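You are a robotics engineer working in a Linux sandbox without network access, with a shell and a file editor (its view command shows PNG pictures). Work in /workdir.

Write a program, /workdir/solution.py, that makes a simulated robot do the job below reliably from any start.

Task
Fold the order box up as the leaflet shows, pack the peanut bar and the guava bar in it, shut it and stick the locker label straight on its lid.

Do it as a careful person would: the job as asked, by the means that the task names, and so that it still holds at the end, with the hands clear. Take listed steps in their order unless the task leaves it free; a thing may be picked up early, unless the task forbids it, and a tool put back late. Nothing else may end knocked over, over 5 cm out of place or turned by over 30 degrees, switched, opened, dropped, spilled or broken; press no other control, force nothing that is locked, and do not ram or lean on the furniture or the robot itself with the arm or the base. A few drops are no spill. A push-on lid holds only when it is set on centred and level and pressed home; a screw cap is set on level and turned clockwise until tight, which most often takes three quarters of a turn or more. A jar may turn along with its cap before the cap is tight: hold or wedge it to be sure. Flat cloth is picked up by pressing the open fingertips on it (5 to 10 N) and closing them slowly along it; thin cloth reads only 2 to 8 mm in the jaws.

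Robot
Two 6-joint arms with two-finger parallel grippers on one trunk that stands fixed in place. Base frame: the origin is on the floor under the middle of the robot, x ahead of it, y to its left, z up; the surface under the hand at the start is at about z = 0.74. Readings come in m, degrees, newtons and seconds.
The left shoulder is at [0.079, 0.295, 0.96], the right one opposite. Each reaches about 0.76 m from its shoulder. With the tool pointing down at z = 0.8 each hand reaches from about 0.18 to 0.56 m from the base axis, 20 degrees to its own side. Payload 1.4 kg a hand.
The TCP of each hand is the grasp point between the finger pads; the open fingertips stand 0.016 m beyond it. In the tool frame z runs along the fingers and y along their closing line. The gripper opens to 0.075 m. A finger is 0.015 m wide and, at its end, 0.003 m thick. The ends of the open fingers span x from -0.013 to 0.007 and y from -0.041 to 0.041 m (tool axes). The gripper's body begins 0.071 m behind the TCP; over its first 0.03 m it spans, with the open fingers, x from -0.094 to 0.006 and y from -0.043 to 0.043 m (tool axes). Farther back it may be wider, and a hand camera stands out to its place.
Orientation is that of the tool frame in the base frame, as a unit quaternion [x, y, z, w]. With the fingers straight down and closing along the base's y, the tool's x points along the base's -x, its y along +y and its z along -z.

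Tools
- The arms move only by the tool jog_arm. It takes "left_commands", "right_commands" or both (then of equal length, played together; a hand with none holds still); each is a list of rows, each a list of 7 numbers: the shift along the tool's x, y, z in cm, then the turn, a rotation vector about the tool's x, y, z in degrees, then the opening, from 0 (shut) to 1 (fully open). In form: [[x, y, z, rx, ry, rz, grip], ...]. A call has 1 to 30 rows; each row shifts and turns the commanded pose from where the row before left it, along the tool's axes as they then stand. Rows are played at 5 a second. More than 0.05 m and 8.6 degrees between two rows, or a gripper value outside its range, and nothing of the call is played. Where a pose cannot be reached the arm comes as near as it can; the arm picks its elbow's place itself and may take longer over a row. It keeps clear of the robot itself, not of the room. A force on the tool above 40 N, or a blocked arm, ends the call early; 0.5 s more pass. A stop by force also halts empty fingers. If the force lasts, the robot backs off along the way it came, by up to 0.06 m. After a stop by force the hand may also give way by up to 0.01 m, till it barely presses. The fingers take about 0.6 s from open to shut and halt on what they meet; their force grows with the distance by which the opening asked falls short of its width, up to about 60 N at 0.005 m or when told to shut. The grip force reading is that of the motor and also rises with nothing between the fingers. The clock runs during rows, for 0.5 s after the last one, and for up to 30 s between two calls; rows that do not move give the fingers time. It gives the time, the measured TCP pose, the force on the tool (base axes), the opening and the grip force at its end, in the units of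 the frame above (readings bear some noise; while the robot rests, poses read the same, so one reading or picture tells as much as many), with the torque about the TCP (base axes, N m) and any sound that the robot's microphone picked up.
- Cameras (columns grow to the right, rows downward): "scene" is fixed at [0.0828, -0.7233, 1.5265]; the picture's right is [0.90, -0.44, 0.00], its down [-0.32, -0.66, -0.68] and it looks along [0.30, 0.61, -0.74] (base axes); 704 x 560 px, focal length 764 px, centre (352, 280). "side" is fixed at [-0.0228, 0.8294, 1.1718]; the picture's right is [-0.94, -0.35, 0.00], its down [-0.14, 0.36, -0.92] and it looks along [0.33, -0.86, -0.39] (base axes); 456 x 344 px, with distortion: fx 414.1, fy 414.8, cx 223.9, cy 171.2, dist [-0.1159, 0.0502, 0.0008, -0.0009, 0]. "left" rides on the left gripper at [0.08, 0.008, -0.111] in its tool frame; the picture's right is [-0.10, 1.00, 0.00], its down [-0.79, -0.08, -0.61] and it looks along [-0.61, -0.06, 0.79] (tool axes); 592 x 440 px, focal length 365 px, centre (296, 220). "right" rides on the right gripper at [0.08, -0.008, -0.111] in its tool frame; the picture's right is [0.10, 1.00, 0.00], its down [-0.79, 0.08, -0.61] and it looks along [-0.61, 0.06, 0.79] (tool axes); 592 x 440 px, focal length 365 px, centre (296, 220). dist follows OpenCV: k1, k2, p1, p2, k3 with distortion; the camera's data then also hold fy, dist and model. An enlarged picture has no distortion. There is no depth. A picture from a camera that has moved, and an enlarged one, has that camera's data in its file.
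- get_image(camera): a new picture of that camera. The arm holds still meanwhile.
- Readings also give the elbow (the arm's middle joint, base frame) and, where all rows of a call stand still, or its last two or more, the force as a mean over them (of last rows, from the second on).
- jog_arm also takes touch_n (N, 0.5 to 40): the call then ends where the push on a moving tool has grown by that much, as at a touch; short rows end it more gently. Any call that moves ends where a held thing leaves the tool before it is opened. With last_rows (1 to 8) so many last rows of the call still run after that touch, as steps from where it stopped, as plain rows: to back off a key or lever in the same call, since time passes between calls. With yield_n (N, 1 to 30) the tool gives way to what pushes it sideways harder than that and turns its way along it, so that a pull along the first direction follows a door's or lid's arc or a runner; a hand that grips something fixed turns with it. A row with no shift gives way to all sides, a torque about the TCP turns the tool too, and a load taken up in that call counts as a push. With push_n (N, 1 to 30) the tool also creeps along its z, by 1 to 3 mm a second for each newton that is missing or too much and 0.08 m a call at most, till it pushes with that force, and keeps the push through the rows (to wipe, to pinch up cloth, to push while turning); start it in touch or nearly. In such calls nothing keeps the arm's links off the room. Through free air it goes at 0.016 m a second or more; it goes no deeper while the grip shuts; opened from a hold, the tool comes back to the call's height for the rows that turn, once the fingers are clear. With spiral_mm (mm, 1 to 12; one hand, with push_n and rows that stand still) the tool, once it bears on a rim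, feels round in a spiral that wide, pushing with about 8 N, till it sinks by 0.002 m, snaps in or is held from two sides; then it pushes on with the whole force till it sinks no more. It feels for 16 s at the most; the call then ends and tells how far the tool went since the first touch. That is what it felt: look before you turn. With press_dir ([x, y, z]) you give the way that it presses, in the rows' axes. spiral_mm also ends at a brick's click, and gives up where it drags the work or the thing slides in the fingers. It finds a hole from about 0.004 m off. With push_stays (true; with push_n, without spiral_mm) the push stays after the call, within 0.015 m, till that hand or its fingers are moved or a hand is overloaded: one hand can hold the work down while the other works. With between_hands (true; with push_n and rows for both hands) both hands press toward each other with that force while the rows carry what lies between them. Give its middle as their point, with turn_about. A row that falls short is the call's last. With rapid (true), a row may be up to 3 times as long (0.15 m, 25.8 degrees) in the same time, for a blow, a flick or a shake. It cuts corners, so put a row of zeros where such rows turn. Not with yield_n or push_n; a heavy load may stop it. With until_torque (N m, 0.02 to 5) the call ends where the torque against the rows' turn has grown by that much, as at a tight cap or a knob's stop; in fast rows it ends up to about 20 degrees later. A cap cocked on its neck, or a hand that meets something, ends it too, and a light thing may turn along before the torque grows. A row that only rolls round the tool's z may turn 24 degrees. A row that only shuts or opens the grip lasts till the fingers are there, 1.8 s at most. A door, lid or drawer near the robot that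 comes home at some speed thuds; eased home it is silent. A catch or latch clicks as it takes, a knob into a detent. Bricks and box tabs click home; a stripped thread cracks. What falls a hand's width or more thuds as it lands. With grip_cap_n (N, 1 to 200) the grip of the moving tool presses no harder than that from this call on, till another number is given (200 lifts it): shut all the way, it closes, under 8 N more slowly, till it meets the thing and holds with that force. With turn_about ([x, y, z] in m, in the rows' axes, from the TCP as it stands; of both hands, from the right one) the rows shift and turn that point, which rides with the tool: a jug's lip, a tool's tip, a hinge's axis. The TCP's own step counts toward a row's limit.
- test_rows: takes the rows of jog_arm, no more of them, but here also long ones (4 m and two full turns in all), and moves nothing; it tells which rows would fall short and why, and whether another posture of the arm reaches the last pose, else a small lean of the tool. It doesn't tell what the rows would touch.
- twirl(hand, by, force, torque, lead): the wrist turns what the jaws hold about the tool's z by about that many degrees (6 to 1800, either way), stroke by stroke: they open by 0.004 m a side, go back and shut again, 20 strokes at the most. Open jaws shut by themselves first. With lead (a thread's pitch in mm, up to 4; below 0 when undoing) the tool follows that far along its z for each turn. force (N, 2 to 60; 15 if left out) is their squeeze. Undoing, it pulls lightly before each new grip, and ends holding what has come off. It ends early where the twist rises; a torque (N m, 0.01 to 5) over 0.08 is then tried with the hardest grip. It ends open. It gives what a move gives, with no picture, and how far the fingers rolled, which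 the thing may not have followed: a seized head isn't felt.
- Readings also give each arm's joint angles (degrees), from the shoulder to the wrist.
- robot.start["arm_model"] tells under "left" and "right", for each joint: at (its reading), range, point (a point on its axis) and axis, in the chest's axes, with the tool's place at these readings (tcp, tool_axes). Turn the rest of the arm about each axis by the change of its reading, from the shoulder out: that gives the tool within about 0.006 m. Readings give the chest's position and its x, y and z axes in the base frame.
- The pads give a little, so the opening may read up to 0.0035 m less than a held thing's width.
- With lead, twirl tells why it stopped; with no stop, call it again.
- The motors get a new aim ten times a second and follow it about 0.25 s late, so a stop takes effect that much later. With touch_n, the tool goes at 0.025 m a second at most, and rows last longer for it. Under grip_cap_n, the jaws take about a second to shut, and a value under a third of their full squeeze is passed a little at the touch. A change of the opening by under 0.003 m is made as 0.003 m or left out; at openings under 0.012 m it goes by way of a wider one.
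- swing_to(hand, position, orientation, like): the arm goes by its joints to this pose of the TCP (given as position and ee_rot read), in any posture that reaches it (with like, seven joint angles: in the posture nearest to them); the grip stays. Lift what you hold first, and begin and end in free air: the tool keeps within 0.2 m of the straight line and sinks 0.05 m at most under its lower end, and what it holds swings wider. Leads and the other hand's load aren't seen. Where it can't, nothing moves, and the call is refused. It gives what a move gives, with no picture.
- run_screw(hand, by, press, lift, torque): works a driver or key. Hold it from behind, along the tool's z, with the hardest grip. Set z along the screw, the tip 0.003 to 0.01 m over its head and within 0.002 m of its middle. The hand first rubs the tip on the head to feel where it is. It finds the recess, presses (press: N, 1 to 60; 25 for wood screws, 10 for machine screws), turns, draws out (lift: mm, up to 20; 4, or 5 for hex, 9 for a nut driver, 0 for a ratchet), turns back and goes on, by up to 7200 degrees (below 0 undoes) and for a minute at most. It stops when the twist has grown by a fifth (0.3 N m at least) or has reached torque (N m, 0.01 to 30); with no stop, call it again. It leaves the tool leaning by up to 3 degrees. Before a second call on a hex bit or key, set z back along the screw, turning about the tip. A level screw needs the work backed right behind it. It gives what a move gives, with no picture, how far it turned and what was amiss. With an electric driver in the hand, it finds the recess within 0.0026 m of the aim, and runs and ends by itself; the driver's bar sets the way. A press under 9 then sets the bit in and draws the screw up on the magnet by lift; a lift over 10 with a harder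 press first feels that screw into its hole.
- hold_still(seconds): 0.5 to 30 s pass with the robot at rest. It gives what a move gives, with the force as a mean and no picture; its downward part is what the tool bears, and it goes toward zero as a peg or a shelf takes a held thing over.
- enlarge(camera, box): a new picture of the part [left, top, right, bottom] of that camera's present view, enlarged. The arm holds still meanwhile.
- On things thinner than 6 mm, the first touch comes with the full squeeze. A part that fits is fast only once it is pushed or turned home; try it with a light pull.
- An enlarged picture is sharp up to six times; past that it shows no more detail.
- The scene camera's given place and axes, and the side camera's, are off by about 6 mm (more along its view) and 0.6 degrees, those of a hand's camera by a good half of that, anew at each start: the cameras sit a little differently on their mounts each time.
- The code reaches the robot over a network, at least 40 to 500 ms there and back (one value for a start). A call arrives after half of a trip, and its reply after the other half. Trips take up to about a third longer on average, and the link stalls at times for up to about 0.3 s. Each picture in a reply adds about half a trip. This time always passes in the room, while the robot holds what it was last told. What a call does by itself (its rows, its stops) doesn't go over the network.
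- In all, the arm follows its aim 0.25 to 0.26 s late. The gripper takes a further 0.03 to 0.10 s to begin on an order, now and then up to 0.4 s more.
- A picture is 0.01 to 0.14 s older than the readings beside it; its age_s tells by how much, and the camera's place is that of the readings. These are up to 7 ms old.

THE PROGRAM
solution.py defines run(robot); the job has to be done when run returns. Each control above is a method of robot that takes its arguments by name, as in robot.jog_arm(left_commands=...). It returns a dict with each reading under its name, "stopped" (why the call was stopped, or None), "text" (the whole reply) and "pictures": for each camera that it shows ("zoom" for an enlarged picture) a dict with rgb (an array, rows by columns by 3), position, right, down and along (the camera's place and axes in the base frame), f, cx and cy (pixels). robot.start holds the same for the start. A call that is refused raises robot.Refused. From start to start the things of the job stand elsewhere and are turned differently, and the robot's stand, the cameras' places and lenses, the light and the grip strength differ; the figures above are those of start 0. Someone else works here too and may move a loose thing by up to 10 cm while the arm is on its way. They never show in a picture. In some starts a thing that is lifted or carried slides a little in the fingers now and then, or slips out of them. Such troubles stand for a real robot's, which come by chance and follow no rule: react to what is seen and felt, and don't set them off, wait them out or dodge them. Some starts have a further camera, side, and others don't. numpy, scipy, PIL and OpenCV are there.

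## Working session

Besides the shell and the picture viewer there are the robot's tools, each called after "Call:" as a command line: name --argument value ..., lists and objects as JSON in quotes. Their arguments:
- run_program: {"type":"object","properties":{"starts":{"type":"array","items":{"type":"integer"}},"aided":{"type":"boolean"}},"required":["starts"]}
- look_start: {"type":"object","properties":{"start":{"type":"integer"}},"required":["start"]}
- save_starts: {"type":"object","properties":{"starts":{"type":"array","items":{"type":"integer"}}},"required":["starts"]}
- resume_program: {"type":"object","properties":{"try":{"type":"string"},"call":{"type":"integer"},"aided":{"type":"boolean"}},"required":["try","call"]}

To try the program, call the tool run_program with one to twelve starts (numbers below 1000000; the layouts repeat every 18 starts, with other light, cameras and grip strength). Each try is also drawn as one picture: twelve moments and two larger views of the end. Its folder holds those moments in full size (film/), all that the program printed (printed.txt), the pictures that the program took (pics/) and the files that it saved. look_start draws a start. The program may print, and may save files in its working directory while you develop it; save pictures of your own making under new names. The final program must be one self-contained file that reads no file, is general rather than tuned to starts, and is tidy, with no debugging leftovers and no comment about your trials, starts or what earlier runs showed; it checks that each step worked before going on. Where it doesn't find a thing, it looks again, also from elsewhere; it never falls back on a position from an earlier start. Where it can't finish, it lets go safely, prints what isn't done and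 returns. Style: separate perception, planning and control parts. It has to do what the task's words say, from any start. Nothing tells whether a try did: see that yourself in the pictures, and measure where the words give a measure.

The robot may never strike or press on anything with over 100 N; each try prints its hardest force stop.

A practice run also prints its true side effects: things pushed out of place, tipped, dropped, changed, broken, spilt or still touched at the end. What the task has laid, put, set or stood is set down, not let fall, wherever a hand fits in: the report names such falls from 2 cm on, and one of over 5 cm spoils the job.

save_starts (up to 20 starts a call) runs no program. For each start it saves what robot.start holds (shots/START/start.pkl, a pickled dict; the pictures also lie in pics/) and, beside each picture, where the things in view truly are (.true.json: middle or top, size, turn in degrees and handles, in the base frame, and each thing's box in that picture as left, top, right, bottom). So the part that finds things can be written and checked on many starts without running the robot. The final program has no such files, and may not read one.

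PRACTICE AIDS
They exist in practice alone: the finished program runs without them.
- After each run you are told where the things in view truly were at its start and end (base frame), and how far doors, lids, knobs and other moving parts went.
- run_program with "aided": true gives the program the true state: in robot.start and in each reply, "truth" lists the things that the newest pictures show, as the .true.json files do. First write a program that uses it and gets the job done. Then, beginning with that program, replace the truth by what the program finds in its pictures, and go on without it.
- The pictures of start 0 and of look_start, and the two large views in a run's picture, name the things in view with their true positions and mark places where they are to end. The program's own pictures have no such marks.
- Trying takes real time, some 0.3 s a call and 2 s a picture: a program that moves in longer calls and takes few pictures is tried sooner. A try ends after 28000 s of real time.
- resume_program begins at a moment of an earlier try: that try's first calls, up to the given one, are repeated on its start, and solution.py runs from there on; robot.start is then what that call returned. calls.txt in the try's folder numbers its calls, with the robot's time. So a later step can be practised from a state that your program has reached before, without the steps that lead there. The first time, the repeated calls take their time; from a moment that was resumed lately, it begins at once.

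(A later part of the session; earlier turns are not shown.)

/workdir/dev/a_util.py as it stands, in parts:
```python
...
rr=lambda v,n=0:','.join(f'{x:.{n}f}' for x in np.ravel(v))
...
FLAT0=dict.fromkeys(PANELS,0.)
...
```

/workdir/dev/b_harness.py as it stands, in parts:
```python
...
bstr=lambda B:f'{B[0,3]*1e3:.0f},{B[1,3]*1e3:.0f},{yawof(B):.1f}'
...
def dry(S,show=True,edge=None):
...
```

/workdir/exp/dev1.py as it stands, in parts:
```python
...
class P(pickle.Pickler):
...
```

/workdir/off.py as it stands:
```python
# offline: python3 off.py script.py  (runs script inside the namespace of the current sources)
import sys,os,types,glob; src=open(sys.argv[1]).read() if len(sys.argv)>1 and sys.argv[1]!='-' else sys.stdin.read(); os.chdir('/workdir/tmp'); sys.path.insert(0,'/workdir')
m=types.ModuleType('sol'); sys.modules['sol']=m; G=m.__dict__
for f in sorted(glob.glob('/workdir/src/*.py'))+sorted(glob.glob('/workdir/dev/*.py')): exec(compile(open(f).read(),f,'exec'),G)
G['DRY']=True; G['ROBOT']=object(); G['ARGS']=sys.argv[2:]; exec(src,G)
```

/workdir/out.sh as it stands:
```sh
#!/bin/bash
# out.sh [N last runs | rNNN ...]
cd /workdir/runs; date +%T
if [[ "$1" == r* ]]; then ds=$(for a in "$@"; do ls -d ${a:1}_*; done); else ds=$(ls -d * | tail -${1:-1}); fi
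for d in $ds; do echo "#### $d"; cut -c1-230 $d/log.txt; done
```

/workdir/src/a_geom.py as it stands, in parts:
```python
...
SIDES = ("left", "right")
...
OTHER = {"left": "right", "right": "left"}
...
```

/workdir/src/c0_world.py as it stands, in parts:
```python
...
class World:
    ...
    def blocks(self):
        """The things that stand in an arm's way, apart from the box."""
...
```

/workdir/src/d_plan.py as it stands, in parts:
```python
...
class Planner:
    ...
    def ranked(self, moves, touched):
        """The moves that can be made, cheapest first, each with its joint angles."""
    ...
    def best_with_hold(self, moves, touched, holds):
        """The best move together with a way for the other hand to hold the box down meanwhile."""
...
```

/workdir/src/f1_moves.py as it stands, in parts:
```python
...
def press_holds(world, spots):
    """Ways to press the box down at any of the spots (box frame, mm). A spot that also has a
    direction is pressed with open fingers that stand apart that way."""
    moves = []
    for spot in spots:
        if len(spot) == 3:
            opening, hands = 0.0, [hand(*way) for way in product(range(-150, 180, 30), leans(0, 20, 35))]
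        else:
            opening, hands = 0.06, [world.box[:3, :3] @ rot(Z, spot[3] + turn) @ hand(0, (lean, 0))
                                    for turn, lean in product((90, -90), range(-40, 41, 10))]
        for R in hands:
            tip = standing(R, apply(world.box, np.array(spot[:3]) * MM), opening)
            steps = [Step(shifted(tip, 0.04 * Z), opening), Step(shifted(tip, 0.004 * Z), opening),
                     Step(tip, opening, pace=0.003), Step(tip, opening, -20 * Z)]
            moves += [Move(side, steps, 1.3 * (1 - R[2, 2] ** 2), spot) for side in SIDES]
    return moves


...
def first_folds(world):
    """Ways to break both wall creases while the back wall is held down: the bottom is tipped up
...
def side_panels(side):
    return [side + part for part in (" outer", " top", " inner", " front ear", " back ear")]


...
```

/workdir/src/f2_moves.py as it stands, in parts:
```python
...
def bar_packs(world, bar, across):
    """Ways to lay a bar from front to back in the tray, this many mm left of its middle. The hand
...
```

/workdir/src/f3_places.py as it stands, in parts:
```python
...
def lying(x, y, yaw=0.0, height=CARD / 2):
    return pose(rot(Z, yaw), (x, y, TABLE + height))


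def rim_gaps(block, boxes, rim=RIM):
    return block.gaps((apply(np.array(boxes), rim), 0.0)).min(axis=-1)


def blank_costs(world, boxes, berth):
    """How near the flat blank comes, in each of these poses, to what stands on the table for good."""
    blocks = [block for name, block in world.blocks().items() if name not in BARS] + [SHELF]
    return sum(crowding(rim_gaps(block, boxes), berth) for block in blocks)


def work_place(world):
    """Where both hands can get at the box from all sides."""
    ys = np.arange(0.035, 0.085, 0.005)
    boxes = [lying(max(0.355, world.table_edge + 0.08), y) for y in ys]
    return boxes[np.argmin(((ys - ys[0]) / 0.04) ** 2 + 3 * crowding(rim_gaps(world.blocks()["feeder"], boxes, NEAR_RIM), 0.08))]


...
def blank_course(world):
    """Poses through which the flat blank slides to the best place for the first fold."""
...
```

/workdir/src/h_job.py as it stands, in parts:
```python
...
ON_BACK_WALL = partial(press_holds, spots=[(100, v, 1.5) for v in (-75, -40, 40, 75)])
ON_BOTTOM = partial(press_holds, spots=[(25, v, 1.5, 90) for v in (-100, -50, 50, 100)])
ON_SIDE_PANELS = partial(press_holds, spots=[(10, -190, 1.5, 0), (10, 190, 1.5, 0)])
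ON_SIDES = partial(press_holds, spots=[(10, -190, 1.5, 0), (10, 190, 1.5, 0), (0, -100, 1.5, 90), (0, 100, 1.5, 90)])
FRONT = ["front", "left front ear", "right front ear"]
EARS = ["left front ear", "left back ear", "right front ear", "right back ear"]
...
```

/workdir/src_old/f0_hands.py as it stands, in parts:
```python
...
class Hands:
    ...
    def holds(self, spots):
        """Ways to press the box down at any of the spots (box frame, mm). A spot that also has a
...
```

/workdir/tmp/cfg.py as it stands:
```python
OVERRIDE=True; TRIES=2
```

Call:
run_program --starts '[4]' --aided true

```text
start 4: the program ran to its end; ended at 939 s after 512 calls; force stops 0; side effects: none; picture: runs/085_start4/film.png
truly, at the start (base frame, m): order box middle [0.365, 0.065, 0.741], turned -96.0 degrees; peanut bar middle [0.58, 0.353, 0.748], turned 123.0 degrees; order box inside top [0.369, 0.064, 0.743], turned -96.0 degrees; guava bar middle [0.319, 0.309, 0.748], turned 105.0 degrees; locker label middle [0.524, -0.265, 0.815], turned -123.0 degrees; order box right front ear middle [0.269, -0.04, 0.741], turned to -0.0 degrees (shut 90.0, open 0.0); order box right outer wall middle [0.352, -0.057, 0.741], turned to -0.0 degrees (shut 90.0, open 0.0); order box right wall top middle [0.348, -0.089, 0.741], turned to 0.0 degrees (shut 90.0, open 0.0); order box right inner wall middle [0.345, -0.121, 0.741], turned to 0.0 degrees (shut 90.0, open 0.0); order box front wall middle [0.281, 0.074, 0.741], turned to 0.0 degrees (shut 90.0, open 0.0); order box left front ear middle [0.294, 0.188, 0.741], turned to -0.0 degrees (shut 90.0, open 0.0); order box left inner wall middle [0.386, 0.25, 0.741], turned to 0.0 degrees (shut 90.0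, open 0.0); order box left wall top middle [0.382, 0.219, 0.741], turned to 0.0 degrees (shut 90.0, open 0.0); order box left outer wall middle [0.379, 0.186, 0.741], turned to -0.0 degrees (shut 90.0, open 0.0); order box right back ear middle [0.436, -0.059, 0.741], turned to 0.0 degrees (shut 90.0, open 0.0); order box back wall middle [0.45, 0.055, 0.741], turned to -0.0 degrees (shut 90.0, open 0.0)
truly, at the end (base frame, m): order box middle [0.353, 0.036, 0.742], turned -89.0 degrees; peanut bar middle [0.355, 0.005, 0.752], turned 90.0 degrees; order box inside top [0.357, 0.036, 0.743], turned -89.0 degrees; guava bar middle [0.403, 0.357, 0.748], turned 90.0 degrees; locker label middle [0.524, -0.265, 0.815], turned -123.0 degrees; order box left lid wing middle [0.41, 0.14, 0.855], turned to -0.4 degrees (shut 90.0, open 0.0); order box left wall top middle [0.351, 0.126, 0.799], turned to 94.9 degrees (shut 90.0, open 0.0); order box left outer wall middle [0.351, 0.13, 0.771], turned to 89.6 degrees (shut 90.0, open 0.0); order box left front ear middle [0.32, 0.126, 0.769], turned to 89.5 degrees (shut 90.0, open 0.0); order box left inner wall middle [0.351, 0.123, 0.77], turned to 85.3 degrees (shut 90.0, open 0.0); order box left back ear middle [0.383, 0.127, 0.769], turned to 89.5 degrees (shut 90.0, open 0.0); order box tuck flap middle [0.413, 0.037, 0.935], turned to 1.3 degrees (shut 90.0, open 0.0); order box lid middle [0.411, 0.037, 0.854], turned to -1.2 degrees (shut 90.0, open 0.0); order box front wall middle [0.296, 0.036, 0.77], turned to 89.4 degrees (shut 90.0, open 0.0); order box back wall middle [0.409, 0.037, 0.771], turned to 89.4 degrees (shut 90.0, open 0.0); order box right lid wing middle [0.413, -0.066, 0.855], turned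 to -0.1 degrees (shut 90.0, open 0.0)
truly, parts that move: order box right front ear turns from 90 (shut) to 0 (open) degrees: -0 at the start, -5.8 to 152.5 on the way, 89.5 at the end; order box right outer wall turns from 90 (shut) to 0 (open) degrees: -0 at the start, -0 to 90.4 on the way, 89.5 at the end; order box right wall top turns from 90 (shut) to 0 (open) degrees: 0 at the start, 0 to 97.4 on the way, 88.7 at the end; order box right inner wall turns from 90 (shut) to 0 (open) degrees: 0 at the start, 0 to 107.4 on the way, 90.6 at the end; order box front wall turns from 90 (shut) to 0 (open) degrees: 0 at the start, 0 to 137.6 on the way, 89.4 at the end; order box left front ear turns from 90 (shut) to 0 (open) degrees: -0 at the start, -5.8 to 154.1 on the way, 89.5 at the end; order box left inner wall turns from 90 (shut) to 0 (open) degrees: 0 at the start, 0 to 110.7 on the way, 85.3 at the end; order box left wall top turns from 90 (shut) to 0 (open) degrees: 0 at the start, -0.2 to 95 on the way, 94.9 at the end
```

```bash
cd /workdir && ./out.sh
```

```text
10:05:01
#### 085_start4
0 0s == 0 finding the things (real 0 cpu 0)
14 7s    edge 0.240 leaflet 711,3,16.0
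33 46s    look 0.96 box 368,59,-6.6
54 82s    cal 1.30 11.8,-1.7,-0.4,-0.4,-0.7 -14.1,-1.7,0.4,-0.1,-0.5 G 4.8,1.6,0.1
60 82s    edge 0.248 leaflet 714,12,17.0
60 82s == 1 breaking the creases (real 70 cpu 5)
60 82s  # bar_shifts L ((0, 0), ([0.41, 0.36])) c0.5 
62 90s    spot left guava bar 324,312,15.3 E0.6,1.1,0.2
72 112s    spot scene guava bar 407,360,0.1 E-0.4,1.1,-0.0
76 112s    look 0.96 box 370,66,-6.1
76 112s  # slide_blank L ((0, 185), 0, (0, 0)) c0.5 
76 112s  #  beside R ((0, -185), 0, (0, 0)) c0.6 
86 129s    look 0.88 box 394,38,-1.1
86 129s  # first_folds L (70, 1) c3.0 ARM:13@25 | hold R (100, 40, 1.5) c0.4 
103 161s    look 0.85 TILT4 bottom=4 back=4
116 201s    look 0.92 box 356,36,-0.2 bottom=0 front=62 back=29
116 201s  # break_creases L (-90, (-12, 25), 40) c1.9 OWN:12@1 | hold R (25, -50, 1.5, 90) c0.0 
123 214s    look 0.81 front=47
123 214s == 2 front wall (real 250 cpu 12)
123 214s  # front_wall_folds R (90, (-12, -25), -40) c0.5  | hold L (25, 50, 1.5, 90) c0.0 
141 256s    look 0.91 front=81
141 256s == 3 back wall (real 293 cpu 13)
141 256s  # back_wall_folds R (-30, 15) c4.0 rw:4@3 | hold L (10, 190, 1.5, 0) c0.3 
152 277s    look 0.80 front=79?
160 304s    look 0.81 back=79
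160 304s == 4 left front ear (real 344 cpu 15)
160 304s  # ear_folds L (15, 0) c0.8  | hold R (0, -100, 1.5, 90) c0.2 
166 314s    look 0.93 front=81
171 324s    look 0.93 lid=4?
179 346s    look 0.92 front=78 lfe=92
179 346s == 5 left back ear (real 393 cpu 16)
179 346s  # ear_folds L (0, 0) c0.9 lfe:0@7 | hold R (10, -190, 1.5, 0) c0.0 
200 393s    look 0.82 front=75? back=72? lfe=76(!89) lbe=90
200 393s == 6 right front ear (real 449 cpu 17)
200 393s  # ear_folds R (0, 8) c0.7  | hold L (10, 190, 1.5, 0) c0.0 
206 408s    look 0.94 front=78
219 440s    look 0.93 rfe=91
219 440s == 7 right back ear (real 507 cpu 18)
219 440s  # ear_folds R (0, 0) c0.7 rfe:1@7 | hold same
231 467s    look 0.93 rfe=80 rbe=91
231 467s == 8 left side wall (real 547 cpu 19)
231 467s  # back_wall_folds R (0, 0) c-0.0  | hold same
242 491s    look 0.79 back=80
242 491s  # side_lifts L (-1, 0) c0.3  | hold R (-10, -30.0, 1.5, 90) c0.2 
254 515s    look 0.96 lid=1?
262 536s    look 0.93 lfe=79 lo=23
262 536s  # side_rolls L (-1, 24, -10) c14.3 tuck:-1@15 ARM:5@12 OWN:8@19 | hold R (29, 0) c0.0 lid:4@0 rw:4@0 OWN:8@0
278 563s    look 0.82 box 354,38,-0.3 front=90 back=90 lo=13(!20) rfe=90(!82)
284 591s   >> left hand out of reach, approached as far as the arm can: row 5 (row 5: the arm would meet the robot's body; s
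286 593s   FAIL a move ended early: out of reach ['roll_side', 'make', 'lead', 'follow', '_play']
298 612s    look 0.84 front=82? back=79? lfe=91 lbe=86 lo=16(!72) lt=0(!78) li=1(!104)
298 612s  # side_rolls L (-1, 24, 0) c26.4 tuck:-11@14 lw:-3@9 lid:-2@9 ARM:13@12 | hold R (26, 2) c0.4 lid:-1@0 tuck:-3@0 rw:-1@0 OWN:13@0
311 634s    look 0.92 front=92 back=91
315 658s   >> stopped in row 13 (left hand): the held thing left the tool; the commanded pose is now the measured one
325 670s    look 0.88 front=83? lbe=90(!83) lo=90(!116) lt=76(!88) li=104(!-4)
325 670s  # top_presses L 10 c0.5 
333 686s    look 0.89 box 355,37,0.8 lfe=90(!84)
336 692s   >> heard: click, click
342 696s    look 0.87 front=88 back=88 lfe=90(!122) lbe=90(!107) lt=89 li=90 rbe=88?
342 696s == 9 right side wall (real 904 cpu 25)
342 696s  # side_lifts R (1, 0) c0.1  | hold L (-10, 88.0, 59.6) c0.0 
359 729s    look 0.80 ro=23
359 729s  # side_rolls R (1, 24, -10) c0.8  | hold L (-10, 88.0, 59.6) c0.2 
371 753s    look 0.86 lt=95(!80) li=86(!101)
377 781s   >> heard: click, click
383 785s    look 0.78 box 354,39,1.2 front=90? ro=90 rt=82(!6) ri=98(!110)
383 785s  # top_presses R 10 c0.5 
389 800s    look 0.80 lbe=93? li=93?
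397 809s    look 0.82 lbe=90? rfe=90(!127) rt=89 ri=91(!36)
397 809s == 10 packing the peanut bar (real 1056 cpu 29)
399 814s    spot scene peanut bar 585,356,33.4 E1.0,1.1,0.3
400 814s    spot scene guava bar 407,360,0.1 E-0.5,1.1,-0.0
400 814s  # bar_packs L (-30, 0) c1.9 rt:4@11 ri:3@11
402 820s    spot left peanut bar 585,358,33.7 E0.6,2.8,0.6
413 836s    look 0.79 li=97? rbe=90(!83)
422 850s    spot left peanut bar None
425 850s    spot right peanut bar None
428 850s    spot scene peanut bar None
430 850s    spot side peanut bar None
430 850s   FAIL the peanut bar isn't seen in the box ['pack']
438 864s    look 0.84 box 357,38,1.0 lt=95(!81) li=85(!100)
441 864s    spot scene peanut bar None
444 864s    spot left peanut bar None
448 872s    spot left peanut bar None
452 875s    spot left peanut bar None
455 879s    spot left peanut bar None
458 882s    spot left peanut bar None
462 888s    spot left peanut bar 361,4,0.4 E1.1,-2.8,0.3
465 888s    spot scene guava bar None
467 888s    spot left guava bar None
469 894s    spot left guava bar 406,361,-0.1 E-1.2,1.9,-0.2
469 894s  # bar_shifts L ((-15, 12), ([0.5 , 0.24])) c17.9 lid:-12@2 tuck:-20@2 ri:0@2
473 898s    spot left peanut bar None
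476 898s    spot scene peanut bar None
479 898s    spot left peanut bar None
483 906s    spot left peanut bar None
487 909s    spot left peanut bar None
490 913s    spot left peanut bar None
493 916s    spot left peanut bar None
497 922s    spot left peanut bar None
501 930s    spot right peanut bar None
504 933s    spot right peanut bar None
507 936s    spot right peanut bar None
510 936s    spot scene peanut bar None
512 936s    spot side peanut bar None
512 936s   FAIL the peanut bar isn't seen ['pack', 'shift_bar', 'carry_bar', 'reach_for', 'locate']
512 936s EXC Failure("the peanut bar isn't seen") [('attempt', 2124), ('pack', 2318), ('shift_bar', 2306), ('carry_bar', 2284), ('reach_for', 2275), ('locate', 2046)]
512 936s end real 1189 cpu 32 pics 277
```

```bash
cd /workdir
python3 off.py <<'E'
STOP=2
dry(4,False); j=JOB; w=j.world; P=j.planner; j.hands.holding=None; w.bars={}; w.leaflet=None; lab=w.label; w.label=None
def c(ways,t,holds=None):
    try: return '%5.1f'%(P.best_with_hold(ways(w),t,holds(w))[0].cost if holds else P.ranked(ways(w),t)[0][0].cost)
    except Failure: return '    -'
print('          first front back  lfe   lbe   rfe   rbe   lift  roll  rlift rroll pack  lwing rwing tuck  shut')
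for x,y in [(.355,.035),(.37,.035),(.385,.035),(.40,.035),(.415,.035),(.43,.035),(.385,0),(.385,.06),(.385,.09),(.385,.12),(.36,.09),(.34,.06),(.325,.06)]:
    w.box=lying(x,y); w.angles=dict(FLAT0); A=w.angles; o=[]; w.table_edge=.1
    o.append(c(first_folds,FRONT+['bottom'],ON_BACK_WALL)); A.update(front=47,back=29)
    o.append(c(partial(front_wall_folds,goal=142),FRONT,ON_BOTTOM)); A['front']=80
    o.append(c(partial(back_wall_folds,goal=141),['tuck'],ON_SIDE_PANELS)); A['back']=78
    for e in EARS: o.append(c(partial(ear_folds,name=e,goal=150),[e],ON_SIDES)); A[e]=90
    o.append(c(partial(side_lifts,side='left'),side_panels('left')[:3],partial(press_holds,spots=[(-10,-30,1.5,90)]))); A['left outer']=23
    o.append(c(partial(side_rolls,side='left'),side_panels('left'),partial(ear_holds,side='right'))); A.update(dict.fromkeys(side_panels('left')+['front','back'],90))
    h=partial(press_holds,spots=[(-10,88,59.6)])
    o.append(c(partial(side_lifts,side='right'),side_panels('right')[:3],h)); A['right outer']=23
    o.append(c(partial(side_rolls,side='right'),side_panels('right'),h)); A.update(dict.fromkeys(side_panels('right'),90))
    o.append(c(lambda w:bar_packs(w,lying(.45,.35,0,.0085),-32),()))
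    for k in SIDES: o.append(c(partial(wing_folds,side=k,goal=168),[k+' wing'],partial(front_holds,side=OTHER[k]))); A[k+' wing']=95
    o.append(c(partial(tuck_folds,goal=122),['tuck'])); A['tuck']=63
    o.append(c(lid_shuts,['tuck','lid']))
    print('%.3f %.3f'%(x,y),*o)
E
```

```text
          first front back  lfe   lbe   rfe   rbe   lift  roll  rlift rroll pack  lwing rwing tuck  shut
0.355 0.035   3.0   0.6   2.6   0.7   1.0   0.9   1.0   0.7  13.5   1.0   1.5   1.9   1.2   2.4   0.5   1.0
0.370 0.035   3.0   0.3   2.1   0.2   1.0   0.2   1.0   0.4   5.2   1.0   1.0   1.9   1.2   2.7   0.3   1.0
0.385 0.035   3.0   0.2   5.0   0.2   1.0   0.2   1.0   0.4   3.2   1.0   1.1   1.9   1.3   2.9   0.4   1.0
0.400 0.035   3.0   0.1   5.9   0.2   1.0   0.2   1.0   0.4   2.9   1.0   1.1   1.9   1.6   2.9   0.6   1.1
0.415 0.035   3.0   0.2   5.9   0.2   1.0   0.2   1.0   0.4   2.8   1.0   1.2   1.9   2.1   2.9   0.6   1.5
0.430 0.035   3.0   0.1  25.5   0.2   1.0   0.2   1.0   0.4   2.7   1.0   1.3   1.9   3.0   2.9   0.6   1.6
0.385 0.000   3.1   0.2   5.0   0.2   1.0   0.2   1.0   0.4   3.1   1.0   1.3   1.9   1.9   2.0   0.4   1.1
0.385 0.060   3.0   0.2   5.9   0.2   1.1   0.2   1.0   0.4   3.3   1.0   0.9   1.9   1.4   2.9   0.4   1.0
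0.385 0.090   3.0   0.2   5.9   0.2   1.2   0.3   1.0   0.4   3.3   1.0   0.9   1.9   2.3   2.8   0.6   1.0
0.385 0.120   1.2   0.2   5.9   0.2   1.1   0.6   1.0   0.4   3.5   0.9   0.9   1.9     -   2.8   0.6   1.1
0.360 0.090   3.0   0.3   2.2   0.5   1.3   0.9   1.0   0.4   7.8   1.0   0.9   1.9   1.5   2.8   0.5   1.1
0.340 0.060   3.0   4.9   2.6   1.1   1.2   2.0   1.0   0.6     -   1.0   9.4   3.9   1.2   2.9   0.7   1.0
0.325 0.060   5.1     -   2.6   2.8   1.2     -   1.0   1.0     -   1.0  37.9     -   1.2   2.6   1.1   1.0
```

```bash
cd /workdir && sed -i 's/leans(0, 20, 35))\]/leans(0, 20, 35, 48))]/' src/f1_moves.py && python3 off.py <<'E'
STOP=1
for S in (0,1,2,5,6,8,9,11,16,17):
    dry(S,False); w=JOB.world; c=blank_course(w); print(S,bstr(w.box),'->',bstr(c[-1]),'leaflet gap',rr(rim_gaps(w.blocks()['leaflet'],[w.box,c[-1]])*1e3),'feeder',rr(rim_gaps(w.blocks()['feeder'],[w.box,c[-1]])*1e3),'course',rr(blank_costs(w,c,.02).max(),1),'work',bstr(work_place(w)),'label',bstr(w.label))
j=JOB; P=j.planner; w.bars={}; w.leaflet=None; w.label=None; w.table_edge=.1
for x in (.295,.305,.315,.325):
  for yaw in (-15,0,15):
    o=[]
    for y in (-.04,0,.04,.08,.12):
        w.box=lying(x,y,yaw)
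        try: m,h=P.best_with_hold(first_folds(w),FRONT+['bottom'],ON_BACK_WALL(w)); o.append('%5.1f %s%-10s'%(m.cost,m.side[0],m.note))
        except Failure: o.append('    -'+' '*12)
    print(x,'%3d'%yaw,*o)
E
```

```text
0 346,8,18.9 -> 352,30,0.0 leaflet gap 28,25 feeder 97,120 course 0.0 work 355,35,0.0 label 268,-398,16.0
1 265,152,-10.4 -> 304,135,15.0 leaflet gap 37,5 feeder 171,120 course 0.7 work 355,65,0.0 label 440,-245,-1.0
2 505,-15,140.0 -> 384,30,-0.0 leaflet gap 37,41 feeder 45,60 course 0.0 work 355,35,0.0 label 495,-291,0.0
5 343,112,0.3 -> 352,45,-0.0 leaflet gap 34,35 feeder 141,80 course 0.0 work 355,40,0.0 label 490,-283,12.0
6 383,64,8.5 -> 352,60,0.0 leaflet gap 22,46 feeder 60,56 course 0.0 work 355,55,0.0 label 399,-270,-38.0
8 255,40,-7.0 -> 312,15,-15.0 leaflet gap 53,10 feeder 151,94 course 0.5 work 355,35,0.0 label 448,-336,20.0
9 279,74,10.3 -> 344,45,0.0 leaflet gap 82,15 feeder 159,124 course 0.1 work 355,35,0.0 label 355,-359,-17.0
11 448,87,-33.9 -> 432,60,0.0 leaflet gap 71,73 feeder 72,24 course 0.0 work 362,65,0.0 label 376,-263,12.0
16 251,20,26.4 -> 320,0,-15.0 leaflet gap 59,9 feeder 144,67 course 2.6 work 355,35,0.0 label 474,-346,39.0
17 329,22,-3.3 -> 352,75,-0.0 leaflet gap 47,27 feeder 16,31 course 0.0 work 355,75,0.0 label 405,-236,-4.0
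0.295 -15  49.4 r(70, -1)    49.2 r(70, -1)    57.6 r(70, -1)       -                 -            
0.295   0     -                 -                 -                 -                 -            
0.295  15  57.6 l(-70, 1)    49.2 l(-70, 1)    49.4 l(-70, 1)    46.0 l(-70, 1)    44.4 l(-70, 1)  
0.305 -15  33.2 r(30, -1)    35.6 r(30, -1)    42.4 r(30, -1)    54.2 r(30, -1)       -            
0.305   0     -                 -                 -                 -                 -            
0.305  15  42.4 l(-30, 1)    35.6 l(-30, 1)    33.2 l(-30, 1)    31.1 l(-30, 1)    10.0 l(-30, 1)  
0.315 -15  30.8 r(30, -1)    34.0 r(30, -1)     2.5 l(70, -1)     1.7 l(70, -1)     1.9 l(70, -1)  
0.315   0     -                 -                 -                 -                 -            
0.315  15   2.5 r(-70, 1)    34.0 l(-30, 1)    30.8 l(-30, 1)    27.5 l(-30, 1)     6.3 l(-30, 1)  
0.325 -15   2.4 l(70, 1)      2.0 l(70, 1)      0.9 l(70, -1)     0.4 l(70, -1)     0.5 l(70, -1)  
0.325   0   5.1 l(70, 1)      5.1 l(70, 1)      5.1 l(70, 1)      5.1 l(70, 1)      4.9 l(-30, 1)  
0.325  15   0.9 r(-70, 1)     2.0 r(-70, -1)    2.4 r(-70, -1)    2.7 r(-70, -1)    1.9 r(-70, -1) 
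```

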